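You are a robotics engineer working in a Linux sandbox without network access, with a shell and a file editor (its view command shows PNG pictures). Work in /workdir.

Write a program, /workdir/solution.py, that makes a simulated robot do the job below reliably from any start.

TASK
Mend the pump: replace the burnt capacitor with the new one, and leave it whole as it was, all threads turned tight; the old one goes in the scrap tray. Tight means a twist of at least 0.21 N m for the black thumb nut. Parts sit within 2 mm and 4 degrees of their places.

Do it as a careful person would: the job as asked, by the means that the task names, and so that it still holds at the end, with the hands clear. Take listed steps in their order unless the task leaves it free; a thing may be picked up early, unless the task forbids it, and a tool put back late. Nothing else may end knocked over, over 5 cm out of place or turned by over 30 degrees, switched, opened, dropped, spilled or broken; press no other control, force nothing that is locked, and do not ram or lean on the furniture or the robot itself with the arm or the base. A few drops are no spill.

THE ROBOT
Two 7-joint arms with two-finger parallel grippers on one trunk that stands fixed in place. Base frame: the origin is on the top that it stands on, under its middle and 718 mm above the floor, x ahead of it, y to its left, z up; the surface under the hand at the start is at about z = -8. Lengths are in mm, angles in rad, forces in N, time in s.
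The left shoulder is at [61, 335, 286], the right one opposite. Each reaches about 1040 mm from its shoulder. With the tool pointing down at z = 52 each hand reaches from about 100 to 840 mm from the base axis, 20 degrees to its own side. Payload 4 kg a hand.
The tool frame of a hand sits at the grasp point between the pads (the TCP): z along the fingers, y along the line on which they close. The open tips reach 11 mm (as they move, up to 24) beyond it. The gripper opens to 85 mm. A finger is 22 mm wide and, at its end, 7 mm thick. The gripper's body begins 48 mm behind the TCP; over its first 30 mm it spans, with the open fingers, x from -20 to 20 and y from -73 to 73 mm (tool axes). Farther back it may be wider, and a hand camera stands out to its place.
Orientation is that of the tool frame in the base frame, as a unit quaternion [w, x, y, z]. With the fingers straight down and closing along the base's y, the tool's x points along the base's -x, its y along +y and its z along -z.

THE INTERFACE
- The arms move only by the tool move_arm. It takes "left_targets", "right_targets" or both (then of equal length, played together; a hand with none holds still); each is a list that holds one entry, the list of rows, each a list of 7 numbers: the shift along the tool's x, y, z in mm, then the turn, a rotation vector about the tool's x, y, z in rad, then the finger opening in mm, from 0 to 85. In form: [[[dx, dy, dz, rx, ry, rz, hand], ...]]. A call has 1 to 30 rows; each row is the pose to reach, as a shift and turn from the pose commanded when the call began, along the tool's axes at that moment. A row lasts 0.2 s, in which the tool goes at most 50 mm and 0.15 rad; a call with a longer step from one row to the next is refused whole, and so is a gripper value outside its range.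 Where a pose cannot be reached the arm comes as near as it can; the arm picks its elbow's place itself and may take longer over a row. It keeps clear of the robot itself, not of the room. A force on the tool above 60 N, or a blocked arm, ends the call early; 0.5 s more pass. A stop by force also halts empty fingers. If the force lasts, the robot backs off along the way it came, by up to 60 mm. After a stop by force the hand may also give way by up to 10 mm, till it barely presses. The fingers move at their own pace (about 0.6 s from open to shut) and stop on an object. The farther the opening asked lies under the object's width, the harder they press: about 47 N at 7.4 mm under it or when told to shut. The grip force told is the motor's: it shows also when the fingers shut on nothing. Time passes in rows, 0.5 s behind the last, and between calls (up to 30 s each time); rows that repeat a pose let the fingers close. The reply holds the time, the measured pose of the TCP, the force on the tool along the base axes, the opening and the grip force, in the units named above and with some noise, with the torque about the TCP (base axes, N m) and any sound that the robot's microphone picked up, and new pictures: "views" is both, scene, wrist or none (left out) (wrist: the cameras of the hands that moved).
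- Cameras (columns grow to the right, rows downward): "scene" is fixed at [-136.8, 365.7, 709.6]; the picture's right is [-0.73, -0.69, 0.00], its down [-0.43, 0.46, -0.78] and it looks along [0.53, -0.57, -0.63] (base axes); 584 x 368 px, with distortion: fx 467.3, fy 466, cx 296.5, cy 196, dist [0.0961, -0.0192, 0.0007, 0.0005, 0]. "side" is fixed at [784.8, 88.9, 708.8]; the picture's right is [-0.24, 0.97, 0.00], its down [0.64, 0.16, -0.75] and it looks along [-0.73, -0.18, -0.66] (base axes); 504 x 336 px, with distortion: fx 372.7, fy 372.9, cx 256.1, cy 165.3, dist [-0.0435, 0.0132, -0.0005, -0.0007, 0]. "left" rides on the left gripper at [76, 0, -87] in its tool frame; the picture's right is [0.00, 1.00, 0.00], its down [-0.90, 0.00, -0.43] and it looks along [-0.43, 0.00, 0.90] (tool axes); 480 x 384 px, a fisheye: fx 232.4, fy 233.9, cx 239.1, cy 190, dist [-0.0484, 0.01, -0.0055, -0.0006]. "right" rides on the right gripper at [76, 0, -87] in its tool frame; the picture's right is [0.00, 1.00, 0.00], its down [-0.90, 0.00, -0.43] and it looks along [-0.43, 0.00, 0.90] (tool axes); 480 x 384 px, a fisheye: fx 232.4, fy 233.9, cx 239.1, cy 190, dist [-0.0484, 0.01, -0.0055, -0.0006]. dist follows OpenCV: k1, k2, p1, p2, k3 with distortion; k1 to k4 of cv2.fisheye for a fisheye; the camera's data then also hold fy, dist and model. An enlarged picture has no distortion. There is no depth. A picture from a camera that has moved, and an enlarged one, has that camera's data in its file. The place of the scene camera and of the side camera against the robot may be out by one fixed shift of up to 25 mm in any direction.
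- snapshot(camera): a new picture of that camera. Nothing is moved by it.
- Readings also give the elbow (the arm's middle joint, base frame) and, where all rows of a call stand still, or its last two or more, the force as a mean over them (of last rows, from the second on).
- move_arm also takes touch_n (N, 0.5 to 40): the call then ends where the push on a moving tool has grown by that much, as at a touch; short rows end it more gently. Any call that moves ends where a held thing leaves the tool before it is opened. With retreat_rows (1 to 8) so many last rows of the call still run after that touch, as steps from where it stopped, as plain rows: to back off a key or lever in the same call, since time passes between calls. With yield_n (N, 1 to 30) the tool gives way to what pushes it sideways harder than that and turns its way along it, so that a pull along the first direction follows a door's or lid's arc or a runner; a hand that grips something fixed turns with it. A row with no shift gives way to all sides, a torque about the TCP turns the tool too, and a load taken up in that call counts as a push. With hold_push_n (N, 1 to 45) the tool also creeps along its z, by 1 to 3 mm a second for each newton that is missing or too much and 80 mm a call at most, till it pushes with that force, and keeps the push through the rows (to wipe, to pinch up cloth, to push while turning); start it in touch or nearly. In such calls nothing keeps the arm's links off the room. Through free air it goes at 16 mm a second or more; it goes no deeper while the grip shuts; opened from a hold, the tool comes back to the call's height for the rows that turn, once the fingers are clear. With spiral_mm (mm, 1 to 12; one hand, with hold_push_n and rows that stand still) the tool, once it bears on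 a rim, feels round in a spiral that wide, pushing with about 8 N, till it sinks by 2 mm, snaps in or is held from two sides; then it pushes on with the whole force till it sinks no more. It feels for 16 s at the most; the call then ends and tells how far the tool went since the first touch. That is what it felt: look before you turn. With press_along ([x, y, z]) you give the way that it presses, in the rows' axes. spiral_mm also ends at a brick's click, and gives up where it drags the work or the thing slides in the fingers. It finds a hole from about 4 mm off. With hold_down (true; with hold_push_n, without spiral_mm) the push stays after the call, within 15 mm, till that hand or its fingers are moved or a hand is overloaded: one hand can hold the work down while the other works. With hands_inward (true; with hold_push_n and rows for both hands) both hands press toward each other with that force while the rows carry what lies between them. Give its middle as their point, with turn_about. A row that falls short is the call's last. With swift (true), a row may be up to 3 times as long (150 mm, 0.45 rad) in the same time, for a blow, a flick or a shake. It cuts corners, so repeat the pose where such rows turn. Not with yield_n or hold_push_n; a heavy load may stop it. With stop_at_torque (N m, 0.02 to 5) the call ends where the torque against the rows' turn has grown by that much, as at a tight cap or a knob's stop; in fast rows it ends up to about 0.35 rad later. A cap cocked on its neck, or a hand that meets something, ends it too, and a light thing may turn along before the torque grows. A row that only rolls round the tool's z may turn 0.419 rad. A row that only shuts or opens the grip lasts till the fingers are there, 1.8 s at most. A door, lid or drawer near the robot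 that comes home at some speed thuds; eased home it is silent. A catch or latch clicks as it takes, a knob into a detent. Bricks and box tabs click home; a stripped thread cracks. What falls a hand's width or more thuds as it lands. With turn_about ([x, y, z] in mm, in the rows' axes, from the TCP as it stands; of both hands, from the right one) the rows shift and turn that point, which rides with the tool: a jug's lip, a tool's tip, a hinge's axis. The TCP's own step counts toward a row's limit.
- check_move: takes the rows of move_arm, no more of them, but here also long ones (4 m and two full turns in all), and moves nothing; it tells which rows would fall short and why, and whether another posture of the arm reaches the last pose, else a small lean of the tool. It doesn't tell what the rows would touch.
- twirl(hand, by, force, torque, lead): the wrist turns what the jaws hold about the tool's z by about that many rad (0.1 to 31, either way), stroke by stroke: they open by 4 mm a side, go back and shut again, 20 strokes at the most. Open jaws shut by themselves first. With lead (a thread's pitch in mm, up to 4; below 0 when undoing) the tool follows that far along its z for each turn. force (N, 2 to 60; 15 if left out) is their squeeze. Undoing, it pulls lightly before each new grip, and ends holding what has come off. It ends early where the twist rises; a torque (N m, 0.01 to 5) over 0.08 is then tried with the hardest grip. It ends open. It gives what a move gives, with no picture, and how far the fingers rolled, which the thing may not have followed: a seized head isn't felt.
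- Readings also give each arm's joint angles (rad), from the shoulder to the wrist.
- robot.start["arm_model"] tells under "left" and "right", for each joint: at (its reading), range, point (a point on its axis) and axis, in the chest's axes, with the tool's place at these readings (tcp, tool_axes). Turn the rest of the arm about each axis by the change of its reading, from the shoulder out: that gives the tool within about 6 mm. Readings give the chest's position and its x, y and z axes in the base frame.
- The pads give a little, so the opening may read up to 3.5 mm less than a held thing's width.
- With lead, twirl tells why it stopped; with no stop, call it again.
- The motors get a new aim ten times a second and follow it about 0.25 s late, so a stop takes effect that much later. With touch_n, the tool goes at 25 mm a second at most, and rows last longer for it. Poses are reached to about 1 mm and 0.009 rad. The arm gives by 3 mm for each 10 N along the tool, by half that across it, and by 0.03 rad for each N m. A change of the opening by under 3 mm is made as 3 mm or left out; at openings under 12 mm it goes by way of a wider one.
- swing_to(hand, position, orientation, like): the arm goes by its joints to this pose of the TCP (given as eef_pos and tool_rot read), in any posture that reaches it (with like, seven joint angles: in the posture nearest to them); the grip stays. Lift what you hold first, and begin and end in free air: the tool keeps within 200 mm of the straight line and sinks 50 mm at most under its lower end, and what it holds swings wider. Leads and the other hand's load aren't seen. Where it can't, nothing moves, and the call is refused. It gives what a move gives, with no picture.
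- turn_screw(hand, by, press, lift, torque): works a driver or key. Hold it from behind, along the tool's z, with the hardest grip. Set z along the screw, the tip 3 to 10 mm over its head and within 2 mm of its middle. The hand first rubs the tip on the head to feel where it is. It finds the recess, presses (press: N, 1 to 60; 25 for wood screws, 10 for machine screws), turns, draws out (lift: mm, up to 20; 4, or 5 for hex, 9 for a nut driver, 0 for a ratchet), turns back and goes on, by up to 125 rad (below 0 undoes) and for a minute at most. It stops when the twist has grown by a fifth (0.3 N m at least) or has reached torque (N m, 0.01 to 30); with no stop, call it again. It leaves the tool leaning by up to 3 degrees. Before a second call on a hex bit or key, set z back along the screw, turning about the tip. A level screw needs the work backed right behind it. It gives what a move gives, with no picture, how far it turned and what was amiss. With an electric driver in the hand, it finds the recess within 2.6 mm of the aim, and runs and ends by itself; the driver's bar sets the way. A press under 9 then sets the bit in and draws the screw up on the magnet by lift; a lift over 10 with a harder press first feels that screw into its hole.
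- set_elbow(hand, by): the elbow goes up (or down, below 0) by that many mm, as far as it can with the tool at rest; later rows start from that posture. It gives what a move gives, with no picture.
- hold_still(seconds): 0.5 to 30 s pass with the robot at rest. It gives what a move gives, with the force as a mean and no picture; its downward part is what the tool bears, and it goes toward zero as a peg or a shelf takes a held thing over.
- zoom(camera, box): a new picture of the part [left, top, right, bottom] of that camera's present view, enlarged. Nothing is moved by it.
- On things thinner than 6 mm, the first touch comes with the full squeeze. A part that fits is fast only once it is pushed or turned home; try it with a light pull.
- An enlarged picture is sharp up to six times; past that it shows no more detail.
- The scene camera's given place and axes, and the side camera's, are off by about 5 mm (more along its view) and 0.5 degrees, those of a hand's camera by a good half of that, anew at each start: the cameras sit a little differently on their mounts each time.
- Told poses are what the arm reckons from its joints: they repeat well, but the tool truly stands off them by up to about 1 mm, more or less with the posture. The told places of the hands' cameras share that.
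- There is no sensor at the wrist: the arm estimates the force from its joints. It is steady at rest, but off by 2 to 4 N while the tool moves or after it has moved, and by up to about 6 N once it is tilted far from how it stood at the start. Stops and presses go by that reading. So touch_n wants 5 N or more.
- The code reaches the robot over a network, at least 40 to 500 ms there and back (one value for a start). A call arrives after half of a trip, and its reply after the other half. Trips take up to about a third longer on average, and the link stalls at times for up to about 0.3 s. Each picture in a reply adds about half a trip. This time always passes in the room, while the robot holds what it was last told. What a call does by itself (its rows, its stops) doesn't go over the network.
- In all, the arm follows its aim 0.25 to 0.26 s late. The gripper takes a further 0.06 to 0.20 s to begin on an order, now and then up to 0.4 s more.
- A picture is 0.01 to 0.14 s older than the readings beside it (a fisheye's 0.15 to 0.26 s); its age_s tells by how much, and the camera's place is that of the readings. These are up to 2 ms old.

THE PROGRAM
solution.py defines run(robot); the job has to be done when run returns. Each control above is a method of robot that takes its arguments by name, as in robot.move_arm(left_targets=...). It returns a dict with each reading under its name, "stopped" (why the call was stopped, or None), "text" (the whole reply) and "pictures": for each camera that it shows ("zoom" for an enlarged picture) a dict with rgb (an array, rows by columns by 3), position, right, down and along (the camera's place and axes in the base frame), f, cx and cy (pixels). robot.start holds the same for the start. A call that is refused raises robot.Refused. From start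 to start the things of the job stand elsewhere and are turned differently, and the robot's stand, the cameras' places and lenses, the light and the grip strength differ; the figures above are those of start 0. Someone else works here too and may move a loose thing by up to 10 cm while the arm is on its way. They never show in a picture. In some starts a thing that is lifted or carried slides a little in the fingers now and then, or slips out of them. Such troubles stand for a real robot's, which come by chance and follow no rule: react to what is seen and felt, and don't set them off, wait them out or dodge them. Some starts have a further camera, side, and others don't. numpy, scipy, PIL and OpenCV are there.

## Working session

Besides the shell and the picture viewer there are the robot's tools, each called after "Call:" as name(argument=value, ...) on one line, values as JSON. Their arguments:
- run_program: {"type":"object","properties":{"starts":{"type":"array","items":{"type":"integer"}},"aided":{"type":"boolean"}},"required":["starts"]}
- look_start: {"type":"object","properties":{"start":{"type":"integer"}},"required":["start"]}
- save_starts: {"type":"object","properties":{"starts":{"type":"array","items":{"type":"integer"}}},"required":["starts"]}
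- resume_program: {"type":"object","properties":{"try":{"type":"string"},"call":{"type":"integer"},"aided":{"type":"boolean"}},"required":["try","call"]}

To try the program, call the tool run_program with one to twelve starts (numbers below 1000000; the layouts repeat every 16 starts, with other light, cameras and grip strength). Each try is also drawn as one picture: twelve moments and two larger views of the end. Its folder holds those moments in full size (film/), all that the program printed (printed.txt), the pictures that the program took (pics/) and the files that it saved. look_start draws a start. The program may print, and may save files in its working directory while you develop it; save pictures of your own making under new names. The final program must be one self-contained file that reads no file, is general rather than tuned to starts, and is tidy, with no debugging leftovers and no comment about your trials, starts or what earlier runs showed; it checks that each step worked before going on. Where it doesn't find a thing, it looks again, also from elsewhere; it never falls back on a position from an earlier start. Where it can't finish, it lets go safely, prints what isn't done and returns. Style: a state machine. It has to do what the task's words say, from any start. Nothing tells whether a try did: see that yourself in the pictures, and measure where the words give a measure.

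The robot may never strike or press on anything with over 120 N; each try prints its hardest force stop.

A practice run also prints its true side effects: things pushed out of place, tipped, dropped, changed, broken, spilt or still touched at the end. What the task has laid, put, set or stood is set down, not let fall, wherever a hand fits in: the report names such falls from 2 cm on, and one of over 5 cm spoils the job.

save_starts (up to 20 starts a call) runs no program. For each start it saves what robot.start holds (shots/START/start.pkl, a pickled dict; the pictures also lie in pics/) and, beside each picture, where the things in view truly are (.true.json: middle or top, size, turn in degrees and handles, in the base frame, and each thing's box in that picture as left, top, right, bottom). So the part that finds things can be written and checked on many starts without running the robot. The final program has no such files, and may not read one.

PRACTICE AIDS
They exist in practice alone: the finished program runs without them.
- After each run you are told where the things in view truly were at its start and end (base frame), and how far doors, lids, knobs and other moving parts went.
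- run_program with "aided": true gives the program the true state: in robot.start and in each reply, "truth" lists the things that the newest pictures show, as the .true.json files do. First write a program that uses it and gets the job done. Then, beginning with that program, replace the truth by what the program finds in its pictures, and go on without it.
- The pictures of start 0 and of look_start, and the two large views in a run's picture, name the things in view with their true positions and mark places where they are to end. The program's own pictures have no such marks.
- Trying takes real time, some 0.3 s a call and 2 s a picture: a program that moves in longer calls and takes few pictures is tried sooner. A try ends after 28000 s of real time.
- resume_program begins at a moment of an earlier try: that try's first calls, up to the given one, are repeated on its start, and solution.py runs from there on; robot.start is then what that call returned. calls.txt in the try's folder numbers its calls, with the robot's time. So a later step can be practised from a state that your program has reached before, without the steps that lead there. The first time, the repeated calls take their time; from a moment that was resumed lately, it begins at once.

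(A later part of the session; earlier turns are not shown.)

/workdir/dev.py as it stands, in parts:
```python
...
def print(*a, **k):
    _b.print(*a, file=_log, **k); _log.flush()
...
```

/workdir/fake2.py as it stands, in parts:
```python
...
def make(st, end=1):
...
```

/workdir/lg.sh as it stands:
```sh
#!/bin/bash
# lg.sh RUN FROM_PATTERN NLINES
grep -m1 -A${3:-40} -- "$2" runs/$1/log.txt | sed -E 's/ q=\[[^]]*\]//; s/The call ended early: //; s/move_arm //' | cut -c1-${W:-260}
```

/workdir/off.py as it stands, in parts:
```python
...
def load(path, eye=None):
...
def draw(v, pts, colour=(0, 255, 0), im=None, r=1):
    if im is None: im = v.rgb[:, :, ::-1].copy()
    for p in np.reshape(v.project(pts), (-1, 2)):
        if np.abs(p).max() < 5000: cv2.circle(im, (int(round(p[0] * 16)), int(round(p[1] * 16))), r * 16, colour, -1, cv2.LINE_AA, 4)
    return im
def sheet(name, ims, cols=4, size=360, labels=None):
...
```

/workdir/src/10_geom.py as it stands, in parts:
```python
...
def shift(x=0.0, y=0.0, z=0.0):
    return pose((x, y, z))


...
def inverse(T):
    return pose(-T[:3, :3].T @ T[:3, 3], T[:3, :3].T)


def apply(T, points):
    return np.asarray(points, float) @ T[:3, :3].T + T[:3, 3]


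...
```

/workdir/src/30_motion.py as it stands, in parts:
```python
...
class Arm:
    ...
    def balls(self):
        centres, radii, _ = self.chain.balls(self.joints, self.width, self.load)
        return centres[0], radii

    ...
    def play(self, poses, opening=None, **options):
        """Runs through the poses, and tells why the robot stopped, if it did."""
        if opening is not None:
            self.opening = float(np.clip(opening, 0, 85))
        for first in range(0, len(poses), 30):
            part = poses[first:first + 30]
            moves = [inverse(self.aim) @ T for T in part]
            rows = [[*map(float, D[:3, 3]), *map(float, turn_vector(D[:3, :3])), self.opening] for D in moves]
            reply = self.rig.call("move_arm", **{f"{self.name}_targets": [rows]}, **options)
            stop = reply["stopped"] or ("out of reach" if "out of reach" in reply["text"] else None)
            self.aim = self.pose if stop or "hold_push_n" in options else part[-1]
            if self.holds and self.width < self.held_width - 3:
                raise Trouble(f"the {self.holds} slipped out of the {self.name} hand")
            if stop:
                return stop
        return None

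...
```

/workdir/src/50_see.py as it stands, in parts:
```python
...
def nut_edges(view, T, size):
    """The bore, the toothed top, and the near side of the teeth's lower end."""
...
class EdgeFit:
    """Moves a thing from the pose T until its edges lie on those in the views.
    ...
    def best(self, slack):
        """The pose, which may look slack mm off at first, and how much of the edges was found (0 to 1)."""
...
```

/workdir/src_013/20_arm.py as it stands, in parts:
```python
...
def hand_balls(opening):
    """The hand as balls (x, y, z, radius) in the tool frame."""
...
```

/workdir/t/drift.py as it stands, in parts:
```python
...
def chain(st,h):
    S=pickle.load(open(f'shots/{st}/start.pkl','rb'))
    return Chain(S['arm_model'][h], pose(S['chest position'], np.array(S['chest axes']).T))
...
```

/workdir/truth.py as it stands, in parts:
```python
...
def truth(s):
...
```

```bash
cd /workdir; for s in 29 30 31 32 34 35 37 38 40; do echo "--- $s"; grep -E -B1 "'touch_n': (32|40).0|hold_push_n': 45" runs/015_start$s/log.txt | sed -E 's/ q=\[[^]]*\]//; s/The call ended early: stopped in/ST/; s/\((left|right) hand\): the force.*tool got//; s/move_arm //; s/, .press_along[^}]*//' | cut -c1-200; grep -E "pop" runs/015_start$s/log.txt | sed -E 's/ q=\[[^]]*\]//' | cut -c1-200; done; for s in 16 21 27 17 18 19 22 23 25 26; do echo "--- 013 $s"; grep -E -B1 "'touch_n': (32|40).0|hold_push_n': 45" runs/013_start$s/log.txt | sed -E 's/ q=\[[^]]*\]//; s/The call ended early: stopped in/ST/; s/\((left|right) hand\): the force.*tool got//; s/move_arm //; s/, .press_along[^}]*//' | cut -c1-200; done
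```

```text
--- 29
  #595 left n=10 {'touch_n': 12} t=1234.2 p=[245.9, 59.5, 186.4] F=[-0.8, 0.4, 0.4] M=[-0.06, 0.41, 0.2] w=28.9/49.0 stopped in row 10 
  #596 left n=30 {'touch_n': 32.0} t=1238.1 p=[246.0, 59.0, 184.9] F=[-2.2, 1.0, 0.5] M=[-0.04, 0.31, 0.15] w=29.3/49.2 stopped in row 16 
  #597 left n=29 {'touch_n': 40.0} t=1244.2 p=[245.2, 57.9, 176.2] F=[-2.4, -0.3, -2.2] M=[-0.11, 0.05, 0.24] w=28.9/49.0 heard: snap | stopped in row 27 
  #119 move_arm left n=13  t=472.5 p=[246.0, 57.8, 203.9] F=[0.5, -0.6, -1.0] M=[0.07, 0.07, 0.01] w=29.6/48.9 heard: pop
--- 30
  #184 left n=12 {'touch_n': 12} t=608.1 p=[217.1, -143.9, 186.7] F=[-1.1, 1.8, 11.6] M=[0.23, 0.04, 0.0] w=29.7/37.6 
  #185 left n=30 {'touch_n': 32.0} t=614.1 p=[217.8, -146.8, 181.3] F=[-0.4, -3.8, 0.7] M=[-0.05, -0.09, 0.1] w=29.7/37.8 stopped in row 26 
  #186 left n=25 {'touch_n': 40.0} t=619.9 p=[218.0, -147.4, 180.9] F=[-1.8, 5.1, 40.1] M=[0.28, 0.15, 0.07] w=29.7/37.8 
  #187 left n=10 {'hold_push_n': 45.0} t=622.7 p=[218.2, -148.3, 178.2] F=[-3.0, 5.6, 43.3] M=[0.33, 0.07, 0.14] w=29.7/38.2 
  #122 move_arm left n=13  t=481.7 p=[216.4, -144.0, 204.1] F=[-0.4, -0.8, -0.6] M=[0.12, -0.02, -0.01] w=29.7/37.8 heard: pop
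--- 31
  #287 right n=12 {'touch_n': 12} t=786.2 p=[258.3, -35.9, 178.1] F=[1.3, 1.0, -1.0] M=[-0.18, 0.19, 0.06] w=28.1/38.2 stopped in row 12 
  #288 right n=29 {'touch_n': 32.0} t=791.0 p=[258.1, -35.2, 175.4] F=[2.9, 2.4, 0.6] M=[-0.04, 0.15, 0.05] w=28.1/37.5 stopped in row 19 
  #289 right n=27 {'touch_n': 40.0} t=797.2 p=[258.3, -34.5, 170.3] F=[1.4, 1.4, 0.0] M=[-0.15, 0.22, 0.11] w=28.1/38.0 stopped in row 26 
  #290 right n=10 {'hold_push_n': 45.0} t=800.2 p=[258.2, -32.6, 160.1] F=[-5.0, -3.9, 39.0] M=[-0.68, 0.49, 0.05] w=28.1/37.5 
  #116 move_arm right n=13  t=414.6 p=[257.6, -35.2, 198.4] F=[2.4, -0.8, -1.8] M=[0.13, 0.39, -0.06] w=28.1/37.8 heard: pop
--- 32
  #200 right n=12 {'touch_n': 12} t=561.9 p=[279.8, -13.0, 171.8] F=[0.9, 0.1, 1.2] M=[-0.27, -0.01, -0.2] w=28.1/39.2 stopped in row 12 
  #201 right n=30 {'touch_n': 32.0} t=566.8 p=[279.3, -11.6, 168.3] F=[1.6, 1.1, -0.8] M=[0.06, -0.15, -0.51] w=28.1/38.9 stopped in row 20 
  #202 right n=26 {'touch_n': 40.0} t=572.8 p=[279.4, -10.5, 161.3] F=[-4.1, -4.1, 38.4] M=[-0.15, 0.15, -0.12] w=28.1/38.4 
  #203 right n=10 {'hold_push_n': 45.0} t=575.6 p=[279.3, -11.5, 149.5] F=[-5.3, -5.6, 39.7] M=[-0.37, -0.24, -0.12] w=28.1/38.8 heard: snap
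  #112 move_arm right n=13  t=374.3 p=[278.8, -13.0, 190.2] F=[0.9, 1.0, -1.2] M=[-0.24, -0.04, -0.38] w=28.1/39.0 heard: pop
--- 34
  #184 left n=13 {'touch_n': 12} t=567.0 p=[289.5, 15.1, 180.2] F=[-2.2, 1.6, 2.7] M=[-0.26, -0.16, 0.06] w=28.3/48.8 stopped in row 13 
  #185 left n=30 {'touch_n': 32.0} t=572.1 p=[289.7, 13.6, 176.6] F=[0.0, 0.1, 1.8] M=[-0.39, -0.16, 0.06] w=28.3/48.6 stopped in row 21 
  #186 left n=26 {'touch_n': 40.0} t=578.2 p=[289.7, 12.9, 166.4] F=[-4.9, 7.0, 33.0] M=[-0.48, 0.03, 0.13] w=28.3/48.4 heard: snap
  #115 move_arm left n=13  t=411.1 p=[289.0, 16.5, 198.4] F=[-0.9, 1.2, -2.2] M=[-0.18, 0.06, 0.12] w=28.3/48.6 heard: pop
--- 35
  #189 left n=13 {'touch_n': 12} t=542.8 p=[132.6, 26.1, 178.9] F=[-1.0, 0.6, -1.3] M=[0.01, -0.21, 0.01] w=29.6/48.8 stopped in row 13 
  #190 left n=29 {'touch_n': 32.0} t=547.2 p=[132.9, 24.0, 176.5] F=[-0.6, -0.2, 0.8] M=[0.05, -0.38, -0.06] w=29.6/49.3 stopped in row 18 
  #191 left n=26 {'touch_n': 40.0} t=553.1 p=[132.7, 25.0, 168.6] F=[-0.5, -2.5, -2.0] M=[-0.02, -0.33, -0.03] w=29.6/48.8 heard: snap | stopped in row 25 
  #119 move_arm left n=13  t=400.8 p=[132.4, 25.9, 199.0] F=[-0.8, -0.5, -1.2] M=[0.19, -0.1, 0.08] w=29.6/48.5 heard: pop
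--- 37
  #200 right n=9 {'touch_n': 12} t=588.4 p=[141.4, -81.0, 175.5] F=[1.5, -1.2, 7.0] M=[-0.13, 0.25, 0.07] w=29.2/43.7 
  #201 right n=28 {'touch_n': 32.0} t=593.5 p=[141.0, -80.2, 167.1] F=[3.0, -0.1, -3.1] M=[0.16, 0.1, -0.04] w=29.2/43.9 heard: snap | stopped in row 21 
  #124 move_arm right n=13  t=415.3 p=[141.5, -80.3, 194.9] F=[1.2, -0.7, 0.4] M=[0.0, 0.26, -0.1] w=29.2/43.4 heard: pop
--- 38
  #566 right n=12 {'touch_n': 12} t=1108.2 p=[156.6, 59.5, 184.0] F=[0.1, -1.2, 8.5] M=[-0.38, 0.25, 0.2] w=30.0/47.2 
  #567 right n=30 {'touch_n': 32.0} t=1112.7 p=[156.6, 60.5, 180.0] F=[-0.2, -0.1, 1.5] M=[0.12, 0.03, -0.03] w=30.0/46.5 stopped in row 20 
  #568 right n=26 {'touch_n': 40.0} t=1117.7 p=[156.9, 61.4, 178.4] F=[0.2, 2.4, -0.3] M=[0.02, -0.03, -0.11] w=30.0/47.1 stopped in row 22 
  #569 right n=10 {'hold_push_n': 45.0} t=1120.2 p=[156.9, 62.1, 175.7] F=[-1.9, -7.7, 44.4] M=[-0.12, -0.08, -0.03] w=30.0/47.2 
  #117 move_arm right n=13  t=398.3 p=[157.1, 61.8, 202.8] F=[-0.1, 0.5, -0.1] M=[-0.16, -0.06, -0.13] w=30.4/47.7 heard: pop
--- 40
  #221 left n=10 {'touch_n': 12} t=565.9 p=[129.2, -15.1, 191.0] F=[-2.1, 1.7, 1.0] M=[-0.17, -0.03, 0.31] w=30.4/41.4 stopped in row 10 
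  #222 left n=30 {'touch_n': 32.0} t=570.4 p=[129.5, -16.9, 187.2] F=[-2.8, -0.6, 0.3] M=[-0.21, -0.26, 0.21] w=30.4/41.9 stopped in row 20 
  #223 left n=26 {'touch_n': 40.0} t=575.6 p=[129.8, -18.0, 183.2] F=[-1.0, -0.2, 0.5] M=[0.05, -0.01, 0.51] w=30.4/41.7 stopped in row 23 
  #224 left n=10 {'hold_push_n': 45.0} t=578.1 p=[129.1, -19.6, 176.0] F=[-3.8, 6.0, 40.9] M=[0.01, -0.03, 0.42] w=30.4/42.0 
  #116 move_arm left n=13  t=359.7 p=[129.3, -16.3, 209.3] F=[1.5, 0.3, -1.3] M=[-0.24, 0.01, 0.13] w=30.4/41.7 heard: pop
--- 013 16
--- 013 21
  #192 right n=12 {'touch_n': 12} t=491.5 p=[141.2, -79.2, 178.2] F=[1.7, -0.9, 10.0] M=[0.09, -0.55, -0.07] w=29.2/41.9 
  #193 right n=29 {'touch_n': 32.0} t=496.3 p=[141.3, -78.7, 168.7] F=[2.3, 1.7, -2.7] M=[0.33, -0.14, 0.0] w=29.2/41.4 heard: snap | stopped in row 21 
--- 013 27
  #190 left n=12 {'touch_n': 12} t=567.3 p=[165.3, -147.1, 185.4] F=[1.4, 1.4, 7.8] M=[-0.13, 0.27, -0.03] w=29.1/37.9 
  #191 left n=29 {'touch_n': 32.0} t=574.0 p=[167.2, -147.6, 174.1] F=[1.8, 0.8, 1.8] M=[-0.36, 0.11, -0.2] w=29.1/37.5 heard: snap | stopped in row 29 
--- 013 17
--- 013 18
  #179 left n=12 {'touch_n': 12} t=521.9 p=[289.1, 14.9, 181.4] F=[-1.6, 0.9, 8.3] M=[0.2, 0.06, -0.03] w=28.5/39.7 
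  #180 left n=29 {'touch_n': 32.0} t=527.9 p=[289.9, 13.7, 170.7] F=[1.0, 0.0, -3.0] M=[-0.11, 0.07, 0.02] w=28.5/39.6 stopped in row 26 
  #181 left n=18 {'touch_n': 40.0} t=532.4 p=[289.9, 13.4, 169.1] F=[-3.9, 5.2, 29.7] M=[-0.11, 0.15, 0.09] w=28.5/39.6 heard: snap
--- 013 19
  #321 left n=9 {'touch_n': 12} t=702.4 p=[133.4, 26.6, 184.8] F=[-0.4, 0.1, 0.2] M=[-0.04, 0.05, -0.01] w=29.6/37.7 stopped in row 9 
  #322 left n=30 {'touch_n': 32.0} t=709.1 p=[133.8, 26.2, 159.7] F=[0.9, 0.9, 11.0] M=[0.22, 0.3, 0.21] w=29.3/37.7 
  #323 left n=5 {'touch_n': 40.0} t=710.8 p=[132.9, 25.1, 157.1] F=[-2.0, -0.4, 14.8] M=[0.32, 0.34, 0.34] w=29.3/38.0 
--- 013 22
--- 013 23
--- 013 25
  #246 left n=10 {'touch_n': 12} t=650.4 p=[197.6, -13.2, 177.6] F=[-0.3, 3.4, 7.8] M=[-0.31, -0.43, 0.01] w=28.3/39.9 
  #247 left n=29 {'touch_n': 32.0} t=655.6 p=[196.4, -13.2, 169.8] F=[-0.5, 2.6, 1.2] M=[-0.52, -0.39, 0.0] w=28.1/39.8 heard: snap | stopped in row 22 
--- 013 26
```

```bash
cd /workdir; W=420 ./lg.sh 015_start36 "== measure" 60 | cut -c1-420; W=200 ./lg.sh 015_start40 "== tighten" 40
```

```text
== measure #27 t=52.3 main=left size=1.000 table=-5.0 cpu=5
  #28 left n=8  t=62.0 p=[379.8, 559.9, 420.0] F=[-1.2, -0.1, -0.2] M=[0.01, -0.2, 0.05] w=85.1/0.0 
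  #29 right n=12  t=65.8 p=[536.2, -286.4, 402.5] F=[0.7, -0.3, 2.7] M=[0.13, 0.29, -0.1] w=85.1/0.0 
  #30 right n=11  t=68.6 p=[464.8, 47.8, 385.2] F=[0.3, -0.5, 1.5] M=[0.04, -0.02, -0.21] w=85.1/0.1 
  #31 swing_to right n=0  t=71.8 p=[465.5, 47.3, 385.3] F=[-0.1, 0.4, 1.3] M=[-0.09, -0.06, -0.23] w=85.1/0.1 
  #32 right n=11  t=74.6 p=[185.4, 278.9, 369.9] F=[1.0, -0.5, 1.9] M=[-0.13, 0.31, -0.18] w=85.1/0.2 
  picture v033_measure_zr
  #34 right n=9  t=77.1 p=[229.3, 297.6, 296.4] F=[-0.6, -0.5, 2.0] M=[0.04, -0.21, -0.18] w=85.1/0.1 
  picture v035_measure_zr
  #36 right n=8  t=79.5 p=[195.0, 316.7, 251.6] F=[0.2, -0.6, 1.4] M=[-0.02, -0.02, -0.08] w=85.1/0.2 
  picture v037_measure_zr
  #38 right n=13  t=82.7 p=[113.9, 260.0, 348.6] F=[-0.8, 0.0, 2.1] M=[-0.19, 0.09, -0.22] w=85.1/0.2 right hand out of reach, approached as far as the arm can: row 12 (row 12: the arm would meet the other arm; short by 9.0 mm and 0.0 rad)
!! TROUBLE measure the right arm stopped on its way: out of reach ['measure', 'circle', 'travel']
   place pump [208.02 384.22 193.67] x [ 0.3   0.95 -0.  ] z [0. 0. 1.]
   place stud [208.02 384.22 193.67] x [ 0.3   0.95 -0.  ] z [0. 0. 1.]
   place cover [208.02 384.22 193.67] x [ 0.3   0.95 -0.  ] z [0. 0. 1.]
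   place old [193.88 339.74 129.59] x [0.3  0.95 0.  ] z [0. 0. 1.]
   place nut [208.02 384.22 193.67] x [ 0.3   0.95 -0.  ] z [0. 0. 1.]
measure: the right arm stopped on its way: out of reach
== recover #38 t=82.7 main=left size=1.109 table=-9.2 cpu=9
  #39 right n=6  t=84.5 p=[102.4, 249.1, 368.3] F=[-0.6, -0.4, 1.9] M=[-0.1, 0.12, -0.1] w=85.1/0.0 
  #40 right n=6  t=86.2 p=[91.5, 239.1, 388.8] F=[-1.0, 0.9, 2.7] M=[-0.32, 0.0, -0.56] w=85.1/0.2 
== measure #40 t=86.2 main=left size=1.109 table=-9.2 cpu=9
  #41 right n=10  t=93.2 p=[210.7, 45.3, 402.2] F=[-0.2, 0.3, 0.8] M=[-0.18, 0.11, -0.13] w=85.1/0.0 
  #42 right n=9  t=95.5 p=[197.6, -74.1, 419.5] F=[0.7, 0.7, 1.0] M=[0.02, 0.11, -0.16] w=85.1/0.1 
  #43 swing_to right n=0  t=98.0 p=[197.3, -74.1, 419.3] F=[-1.0, 0.0, 1.4] M=[0.13, -0.17, -0.19] w=85.1/0.2 
  #44 right n=9  t=101.1 p=[186.5, 280.2, 354.4] F=[0.1, -0.3, 1.4] M=[-0.11, 0.06, 0.01] w=85.1/0.1 
  picture v045_measure_zr
  #46 right n=9  t=103.4 p=[138.6, 300.2, 324.8] F=[-0.2, 0.2, 2.1] M=[-0.04, -0.07, -0.19] w=85.1/0.0 right hand out of reach, approached as far as the arm can: row 8 (row 8: the arm would meet the other arm; short by 5.0 mm and 0.07 rad)
!! TROUBLE measure the right arm stopped on its way: out of reach ['measure', 'circle', 'travel']
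measure: the right arm stopped on its way: out of reach
== recover #46 t=103.4 main=left size=1.109 table=-9.2 cpu=13
  #47 right n=5  t=105.0 p=[137.8, 300.4, 324.9] F=[-0.1, 0.1, 1.7] M=[-0.01, -0.08, -0.16] w=85.1/0.1 right hand out of reach, approached as far as the arm can: row 1 (row 1: the arm would meet the other arm; short by 4.0 mm and 0.0 rad)
  #48 right n=6  t=105.7 p=[137.3, 299.6, 325.7] F=[-0.4, 0.0, 1.3] M=[0.0, -0.11, -0.15] w=85.1/0.0 right hand out of reach, approached as far as the arm can: row 1 (row 1: the arm would meet the other arm; short by 3.0 mm and 0.0 rad)
  #49 right n=6  t=106.5 p=[137.4, 299.6, 325.6] F=[-0.4, 0.0, 1.4] M=[-0.01, -0.11, -0.15] w=85.1/0.0 right hand out of reach, approached as far as the arm can: row 1 (row 1: the arm would meet the other arm; short by 4.0 mm and 0.0 rad)
  #50 right n=5  t=107.3 p=[137.4, 299.6, 325.6] F=[-0.4, 0.0, 1.3] M=[0.0, -0.11, -0.16] w=85.1/0.0 right hand out of reach, approached as far as the arm can: row 1 (row 1: the arm would meet the other arm; short by 5.0 mm and 0.0 rad)
  #51 left n=5  t=109.6 p=[379.9, 560.1, 444.8] F=[-0.2, 1.7, 0.1] M=[-0.18, -0.01, 0.11] w=85.1/0.0 
  #52 left n=5  t=111.2 p=[380.1, 560.1, 469.9] F=[-1.2, -1.8, -1.3] M=[0.28, -0.25, 0.01] w=85.1/0.0 
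  #53 left n=5  t=112.8 p=[379.8, 560.0, 494.7] F=[0.2, 1.2, -1.3] M=[-0.19, -0.05, 0.16] w=85.1/0.0 
  #54 left n=5  t=114.3 p=[379.7, 559.8, 519.8] F=[-0.1, -1.6, -2.0] M=[0.28, -0.06, 0.05] w=85.1/0.1 
== measure #54 t=114.3 main=left size=1.109 table=-9.2 cpu=13
!! TROUBLE measure the left arm has no free way ['measure', 'rest', 'travel', 'way']
measure: the left arm has no free way
== recover #54 t=114.3 main=left size=1.109 table=-9.2 cpu=17
  #55 right n=5  t=119.0 p=[137.4, 299.6, 325.6] F=[-0.3, 0.0, 1.4] M=[-0.01, -0.11, -0.15] w=85.1/0.0 right hand out of reach, approached as far as the arm can: row 1 (row 1: the arm would meet the other arm; short by 5.0 mm and 0.0 rad)
  #56 right n=5  t=119.8 p=[137.4, 299.6, 325.6] F=[-0.4, 0.0, 1.4] M=[-0.01, -0.12, -0.15] w=85.1/0.0 right hand out of reach, approached as far as the arm can: row 1 (row 1: the arm would meet the other arm; short by 5.0 mm and 0.0 rad)
  #57 right n=5  t=120.6 p=[137.4, 299.6, 325.6] F=[-0.4, 0.0, 1.4] M=[-0.01, -0.12, -0.14] w=85.1/0.0 right hand out of reach, approached as far as the arm can: row 1 (row 1: the arm would meet the other arm; short by 5.0 mm and 0.0 rad)
  #58 right n=5  t=121.3 p=[137.4, 299.6, 325.6] F=[-0.4, 0.0, 1.4] M=[-0.01, -0.11, -0.15] w=85.1/0.0 right hand out of reach, approached as far as the arm can: row 1 (row 1: the arm would meet the other arm; short by 5.0 mm and 0.0 rad)
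  #59 left n=5  t=122.5 p=[379.4, 559.9, 526.2] F=[0.5, -0.2, -1.9] M=[-0.02, 0.05, 0.07] w=85.1/0.0 left hand out of reach, approached as far as the arm can: row 2 (row 2: the arm would meet the other arm; short by 4.0 mm and 0.0 rad)
  #60 left n=5  t=123.5 p=[378.5, 559.1, 530.3] F=[-0.7, -0.8, -0.5] M=[0.03, -0.12, 0.07] w=85.1/0.1 left hand out of reach, approached as far as the arm can: row 2 (row 2: joint 6 at its end (1 is at the shoulder); short by 6.0 mm and 0.017 rad)
  #61 left n=5  t=124.5 p=[378.5, 559.1, 534.2] F=[0.7, -0.2, -1.7] M=[0.01, 0.01, 0.13] w=85.1/0.1 left hand out of reach, approached as far as the arm can: row 2 (row 2: joint 6 at its end (1 is at the shoulder); short by 6.0 mm and 0.017 rad)
  #62 left n=5  t=125.3 p=[378.5, 559.1, 534.1] F=[0.6, -0.4, -1.7] M=[0.05, 0.01, 0.14] w=85.1/0.1 left hand out of reach, approached as far as the arm can: row 1 (row 1: the arm would meet the other arm; short by 5.0 mm and 0.0 rad)
== measure #62 t=125.3 main=right size=1.109 table=-9.2 cpu=17
!! TROUBLE measure the left arm has no free way ['measure', 'rest', 'travel', 'way']
measure: the left arm has no free way
== recover #62 t=125.3 main=left size=1.109 table=-9.2 cpu=21
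  #63 right n=5  t=130.1 p=[137.4, 299.6, 325.6] F=[-0.4, 0.0, 1.4] M=[0.0, -0.11, -0.13] w=85.1/0.0 right hand out of reach, approached as far as the arm can: row 1 (row 1: the arm would meet the other arm; short by 5.0 mm and 0.0 rad)
  #64 right n=5  t=130.9 p=[137.4, 299.6, 325.6] F=[-0.4, 0.0, 1.4] M=[0.01, -0.11, -0.14] w=85.1/0.1 right hand out of reach, approached as far as the arm can: row 1 (row 1: the arm would meet the other arm; short by 5.0 mm and 0.0 rad)
  #65 right n=5  t=131.7 p=[137.4, 299.6, 325.6] F=[-0.3, 0.0, 1.4] M=[0.0, -0.11, -0.14] w=85.1/0.0 right hand out of reach, approached as far as the arm can: row 1 (row 1: the arm would meet the other arm; short by 5.0 mm and 0.0 rad)
  #66 right n=5  t=132.4 p=[137.4, 299.6, 325.6] F=[-0.3, 0.0, 1.4] M=[0.0, -0.12, -0.14] w=85.1/0.0 right hand out of reach, approached as far as the arm can: row 1 (row 1: the arm would meet the other arm; short by 5.0 mm and 0.0 rad)
  #67 left n=6  t=133.2 p=[378.5, 559.1, 534.1] F=[0.7, -0.2, -1.6] M=[0.02, 0.01, 0.12] w=85.1/0.2 left hand out of reach, approached as far as the arm can: row 1 (row 1: the arm would meet the other arm; short by 4.0 mm and 0.0 rad)
== tighten #290 t=675.3 main=left size=1.024 table=0.1 cpu=35
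  #291 twirl left n=0 {'by': 25.0, 'force': 25.0, 'lead': 1.0, 'torque': 0.32} t=739.8 p=[131.6, 27.7, 217.5] F=[0.0, 0.7, -0.8] M=[-0.42, -0.14, 0.2] w=44.0/0.0 fingers rolled: 14.835 | strokes: 6
  #292 twirl left n=0 {'by': 25.0, 'force': 25.0, 'lead': 1.0, 'torque': 0.32} t=800.4 p=[131.6, 27.9, 215.3] F=[1.5, -0.1, -1.8] M=[-0.25, 0.1, 0.1] w=44.0/0.0 fingers rolled: 12.566 | strokes: 5
  #293 twirl left n=0 {'by': 25.0, 'force': 25.0, 'lead': 1.0, 'torque': 0.32} t=827.3 p=[131.7, 28.2, 214.9] F=[-0.4, 1.3, -0.5] M=[-0.39, -0.19, 0.24] w=44.0/0.1 fingers rolled: 2.496 | strokes: 3 |
  #294 left n=1  t=828.2 p=[131.7, 28.2, 214.9] F=[-0.5, 1.3, -0.4] M=[-0.37, -0.18, 0.22] w=50.0/0.0 
  #295 left n=2  t=829.2 p=[130.9, 29.3, 264.8] F=[0.0, 0.0, -1.9] M=[0.04, -0.1, 0.2] w=50.0/0.0 
  #296 left n=2  t=830.2 p=[140.1, -31.7, 262.8] F=[0.1, -0.7, -1.7] M=[-0.04, -0.07, 0.26] w=50.0/0.1 
  picture v297_tighten_zl
  picture v298_tighten_zl
    fit nut 1 found 0.40 moved [ 0.26  0.2  -0.7 ] turned [0.29 0.19 5.93]
!! TROUBLE tighten the nut is not down on the cover ['tighten']
   place pump [131.1   27.84 187.68] x [ 0.06  1.   -0.  ] z [-0.  0.  1.]
   place stud [131.1   27.84 187.68] x [ 0.06  1.   -0.  ] z [-0.  0.  1.]
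   place nut [131.1   27.84 187.68] x [ 0.06  1.   -0.  ] z [-0.  0.  1.]
   place cover [131.1   27.84 187.68] x [ 0.06  1.   -0.  ] z [-0.  0.  1.]
   place new [128.7  -15.22 128.54] x [ 0.06  1.   -0.  ] z [-0.  0.  1.]
tighten: the nut is not down on the cover
== recover #298 t=830.2 main=left size=1.024 table=0.1 cpu=35
== tighten #298 t=830.2 main=left size=1.024 table=0.1 cpu=35
  #299 left n=12  t=833.7 p=[130.8, -27.0, 262.9] F=[-0.5, 0.5, -0.9] M=[-0.21, -0.35, 0.3] w=50.0/0.1 
  #300 swing_to left n=0  t=837.1 p=[130.9, -26.2, 262.6] F=[1.0, 1.4, 0.4] M=[-0.37, 0.07, 0.07] w=50.0/0.0 
  #301 left n=12  t=840.1 p=[123.0, -20.8, 263.1] F=[0.4, 1.0, -1.2] M=[-0.15, 0.04, 0.26] w=50.0/0.0 
  #302 left n=12  t=843.0 p=[114.3, -15.5, 262.8] F=[1.7, -0.7, -2.1] M=[-0.03, 0.05, 0.1] w=50.0/0.1 
  picture v303_tighten_zl
  picture v304_tighten_zl
    fit nut 1 found 0.70 moved [-0.02 -0.2  -2.95] turned [-0.12 -0.14  6.42]
  #305 left n=2  t=844.6 p=[132.2, 28.5, 263.8] F=[0.2, -1.9, -0.8] M=[-0.02, -0.27, 0.2] w=44.8/0.1 
  #306 left n=1  t=845.3 p=[131.9, 28.2, 263.6] F=[0.2, -1.8, -0.7] M=[-0.02, -0.28, 0.2] w=44.8/0.0 
  #307 left n=10 {'touch_n': 10.0} t=847.9 p=[132.2, 28.1, 214.2] F=[0.5, 0.0, -1.7] M=[-0.1, 0.02, 0.44] w=44.8/0.0 
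  #308 twirl left n=0 {'by': 25.0, 'force': 25.0, 'lead': 1.0, 'torque': 0.32} t=859.8 p=[132.0, 27.7, 214.3] F=[-0.3, -0.6, -1.5] M=[-0.27, -0.15, 0.46] w=44.8/0.0 fingers rolled: 0.035 | strokes: 2 
  #309 left n=1  t=861.0 p=[131.9, 27.7, 214.2] F=[-0.4, -0.5, -1.5] M=[-0.3, -0.16, 0.47] w=50.0/0.1 
  #310 left n=2  t=861.9 p=[132.4, 28.1, 264.4] F=[0.2, -0.6, -1.2] M=[-0.16, -0.11, 0.1] w=50.0/0.2 
  #311 left n=2  t=862.9 p=[114.5, -13.5, 262.6] F=[1.2, 0.7, -1.2] M=[-0.13, 0.29, 0.19] w=50.0/0.1 
  picture v312_tighten_zl
  picture v313_tighten_zl
    fit nut 1 found 0.66 moved [ 0.19  0.02 -3.17] turned [ 0.14 -0.   11.22]
   place pump [131.77  27.66 187.44] x [0.06 1.   0.  ] z [ 0. -0.  1.]
   place stud [131.77  27.66 187.44] x [0.06 1.   0.  ] z [ 0. -0.  1.]
   place nut [131.77  27.66 187.44] x [0.06 1.   0.  ] z [ 0. -0.  1.]
   place cover [131.77  27.66 187.44] x [0.06 1.   0.  ] z [ 0. -0.  1.]
   place new [129.31 -15.35 128.27] x [0.06 1.   0.  ] z [ 0. -0.  1.]
```

```bash
cd /workdir; grep -h "out of reach" runs/015_start*/log.txt runs/013_start*/log.txt | grep -o "(row [0-9]*: [^;]*" | sed 's/row [0-9]*//' | sort | uniq -c; cat > t/a.py <<'EOF'
import sys,re; sys.path.insert(0,'/workdir')
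from fake2 import *
r,job=make(4)
q={}
for l in open('runs/015_start36/log.txt'):
    m=re.match(r'\s+#(\d+) \w+ (left|right) .* q=(\[[^]]*\])',l)
    if not m: continue
    n=int(m[1]); job.rig.readings[m[2]+'_joint angles']=eval(m[3])
    if 32<=n<=47 and m[2]=='right':
        L,R=job.rig.arms
        c,rad,k=R.chain.balls(R.joints,85); c2,rad2=L.balls()
        D=np.linalg.norm(c[0][:,None]-c2,axis=-1)-rad[:,None]-rad2
        i,j=np.unravel_index(D.argmin(),D.shape)
        print(n,'reach' in l,m[3],round(D.min(),1),'own',i-k,hand_balls(85)[i] if i<k else '','other',j-k,c[0][i],c2[j], L.joints)
EOF
python3 t/a.py; cat > t/a2.py <<'EOF'
import sys,re; sys.path.insert(0,'/workdir')
from off import *
ims=[];labs=[]
for run in sys.argv[1:]:
  for st in ('unscrew','tighten'):
    for f in sorted(glob.glob(f'{run}/v*_{st}_*.png'))[1:2]:
        v=load(f); p=v.places['pump']; out=[]
        for z in (0,3,6):
            T,found=EdgeFit('nut',[v],p@shift(z=z),v.size,[0.3,0.3,2,.01,.01,.2]).best(2); out.append((found,T))
        print(f[9:],' '.join(f'{a:.2f} {(inverse(p)@T)[:3,3]}' for a,T in out),'true',round(v.truth['black thumb nut']['centre'][2]-v.truth['grey terminal cover']['centre'][2]-39.8*v.size,1))
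        T=max(out,key=lambda o:o[0])[1]; ims.append(draw(v,apply(T,list(nut_edges(v,T,v.size))[0])));labs.append(f[14:])
sheet('a',ims,6,300,labs)
EOF
OMP_NUM_THREADS=1 python3 t/a2.py runs/015_start{29,30,31,32,34,35,37,38,40}
```

```text
      2 (: joint 6 at its end (1 is at the shoulder)
     48 (: the arm would meet the other arm
32 False [1.2, 0.52, -0.31, 1.04, 0.2, 1.25, 2.28] 20.4 own -12 [  0.    54.38 -58.    19.  ] other 10 [155.23 301.58 439.37] [ 86.84 354.36 462.43] [-0.59  0.2   0.04  1.28 -0.01  1.67  0.64]
34 False [0.92, 0.71, -0.35, 1.02, -0.24, 1.2, 1.92] 66.7 own -3 [  84.    0. -102.   25.] other 11 [189.11 262.33 417.35] [ 76.88 347.69 403.52] [-0.59  0.2   0.04  1.28 -0.01  1.67  0.64]
36 False [1.4, 0.64, 0.08, 1.2, -0.07, 0.96, 0.85] -1.6 own -26 [  62.  -26. -158.   24.] other 11 [129.59 298.05 405.52] [ 76.88 347.69 403.52] [-0.59  0.2   0.04  1.28 -0.01  1.67  0.64]
38 True [1.91, 0.4, 0.25, 1.42, 0.49, 0.99, -0.1] 1.7 own -3 [  84.    0. -102.   25.] other 10 [ 42.28 292.26 456.47] [ 86.84 354.36 462.43] [-0.59  0.2   0.04  1.28 -0.01  1.67  0.64]
39 False [1.93, 0.37, 0.24, 1.4, 0.5, 1.04, -0.1] 15.7 own -3 [  84.    0. -102.   25.] other 10 [ 32.2  283.56 477.45] [ 86.84 354.36 462.43] [-0.59  0.2   0.04  1.28 -0.01  1.67  0.64]
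40 False [1.96, 0.35, 0.23, 1.37, 0.5, 1.11, -0.1] 36.4 own -3 [  84.    0. -102.   25.] other 10 [ 16.54 273.87 493.88] [ 86.84 354.36 462.43] [-0.59  0.2   0.04  1.28 -0.01  1.67  0.64]
41 False [1.75, 0.09, 0.39, 1.51, 0.24, 1.4, -0.73] 208.9 own -30 [  5.  -57.5 -35.   13. ] other 11 [167.36  92.72 431.14] [ 76.88 347.69 403.52] [-0.59  0.2   0.04  1.28 -0.01  1.67  0.64]
42 False [1.69, -0.1, 0.54, 1.58, 0.06, 1.62, -1.44] 328.3 own -31 [ -5.  -57.5 -35.   13. ] other 10 [210.33 -16.89 456.16] [ 86.84 354.36 462.43] [-0.59  0.2   0.04  1.28 -0.01  1.67  0.64]
43 False [1.04, -0.07, -0.03, 1.57, 0.0, 1.62, -1.36] 329.7 own -29 [  0.   -54.38 -58.    19.  ] other 10 [212.99 -23.51 477.37] [ 86.84 354.36 462.43] [-0.59  0.2   0.04  1.28 -0.01  1.67  0.64]
44 False [1.34, 0.51, -0.05, 1.09, 0.03, 1.2, -2.42] 13.3 own -1 [ -56.    0. -100.   24.] other 10 [148.95 292.98 460.86] [ 86.84 354.36 462.43] [-0.59  0.2   0.04  1.28 -0.01  1.67  0.64]
46 True [1.64, 0.64, -0.02, 1.0, 0.46, 1.32, -2.12] -21.5 own -1 [ -56.    0. -100.   24.] other 11 [ 50.36 302.57 399.48] [ 76.88 347.69 403.52] [-0.59  0.2   0.04  1.28 -0.01  1.67  0.64]
47 True [1.64, 0.64, -0.02, 1.0, 0.45, 1.32, -2.12] -20.5 own -28 [  0. -44. -78.  20.] other 11 [119.12 322.85 410.68] [ 76.88 347.69 403.52] [-0.59  0.2   0.04  1.28 -0.01  1.67  0.64]
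start29/v070_unscrew_zl.png 0.90 [0.05 0.02 0.33] 0.89 [ 0.05 -0.03  0.6 ] 0.86 [ 0.09 -0.17  1.68] true 0.0
start29/v656_tighten_zl.png 0.73 [ 0.04 -0.14 -0.49] 0.76 [ 0.02 -0.24 -0.21] 0.69 [-0.   -0.28 -0.22] true 0.0
start30/v077_unscrew_zl.png 0.70 [-0.08 -0.08  0.27] 0.72 [-0.13 -0.16  0.48] 0.68 [-0.14 -0.17  0.47] true -0.1
start30/v272_tighten_zl.png 0.90 [0.01 0.12 0.04] 0.88 [0.08 0.05 0.82] 0.70 [0.06 0.03 0.96] true -0.1
start31/v069_unscrew_zr.png 0.83 [-0.17  0.03  0.61] 0.82 [-0.16  0.09  0.9 ] 0.71 [-0.12  0.17  1.45] true 1.0
start31/v349_tighten_zr.png 0.78 [-0.3   0.16  0.34] 0.76 [-0.28  0.23  0.56] 0.67 [-0.24  0.31  1.04] true 0.0
start32/v067_unscrew_zr.png 0.80 [ 0.16 -0.38  2.88] 0.77 [ 0.18 -0.3   3.26] 0.65 [ 0.21 -0.2   3.83] true 2.3
start32/v258_tighten_zr.png 0.80 [-0.33 -0.05  0.59] 0.68 [-0.18 -0.02  2.09] 0.58 [0.04 0.01 4.29] true 0.3
start34/v069_unscrew_zl.png 0.81 [-0.11 -0.03  0.4 ] 0.81 [-0.13 -0.1   0.63] 0.79 [-0.14 -0.18  0.86] true 0.8
start34/v242_tighten_zl.png 0.70 [-0.2   0.08 -0.49] 0.70 [-0.25  0.03 -0.34] 0.68 [-0.29 -0.03 -0.18] true 0.8
start35/v072_unscrew_zl.png 0.73 [-0.06 -0.02  0.16] 0.77 [-0.09 -0.14  0.54] 0.71 [-0.1  -0.19  0.63] true 0.3
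start35/v252_tighten_zl.png 0.78 [-0.42 -0.07 -0.5 ] 0.79 [-0.42 -0.18 -0.07] 0.74 [-0.42 -0.23  0.08] true 0.3
start37/v081_unscrew_zr.png 0.75 [-0.08  0.07  1.77] 0.79 [-0.12  0.15  2.06] 0.74 [-0.13  0.18  2.07] true 2.8
start37/v259_tighten_zr.png 0.81 [0.09 0.23 0.13] 0.80 [0.05 0.29 0.33] 0.78 [0.02 0.34 0.48] true 0.8
start38/v069_unscrew_zr.png 0.49 [0.26 0.3  1.48] 0.56 [0.15 0.45 2.04] 0.62 [0.09 0.54 2.31] true 0.2
start38/v628_tighten_zr.png 0.70 [-0.01  0.21  0.91] 0.70 [-0.08  0.21  1.02] 0.70 [-0.15  0.19  1.12] true 0.2
start40/v070_unscrew_zl.png 0.60 [-0.19  0.    0.1 ] 0.62 [-0.25  0.05  0.24] 0.64 [-0.31  0.09  0.37] true 0.3
start40/v298_tighten_zl.png 0.49 [ 0.21 -0.36  1.7 ] 0.39 [ 0.32 -0.25  3.04] 0.41 [ 0.35 -0.06  4.26] true 0.3
```

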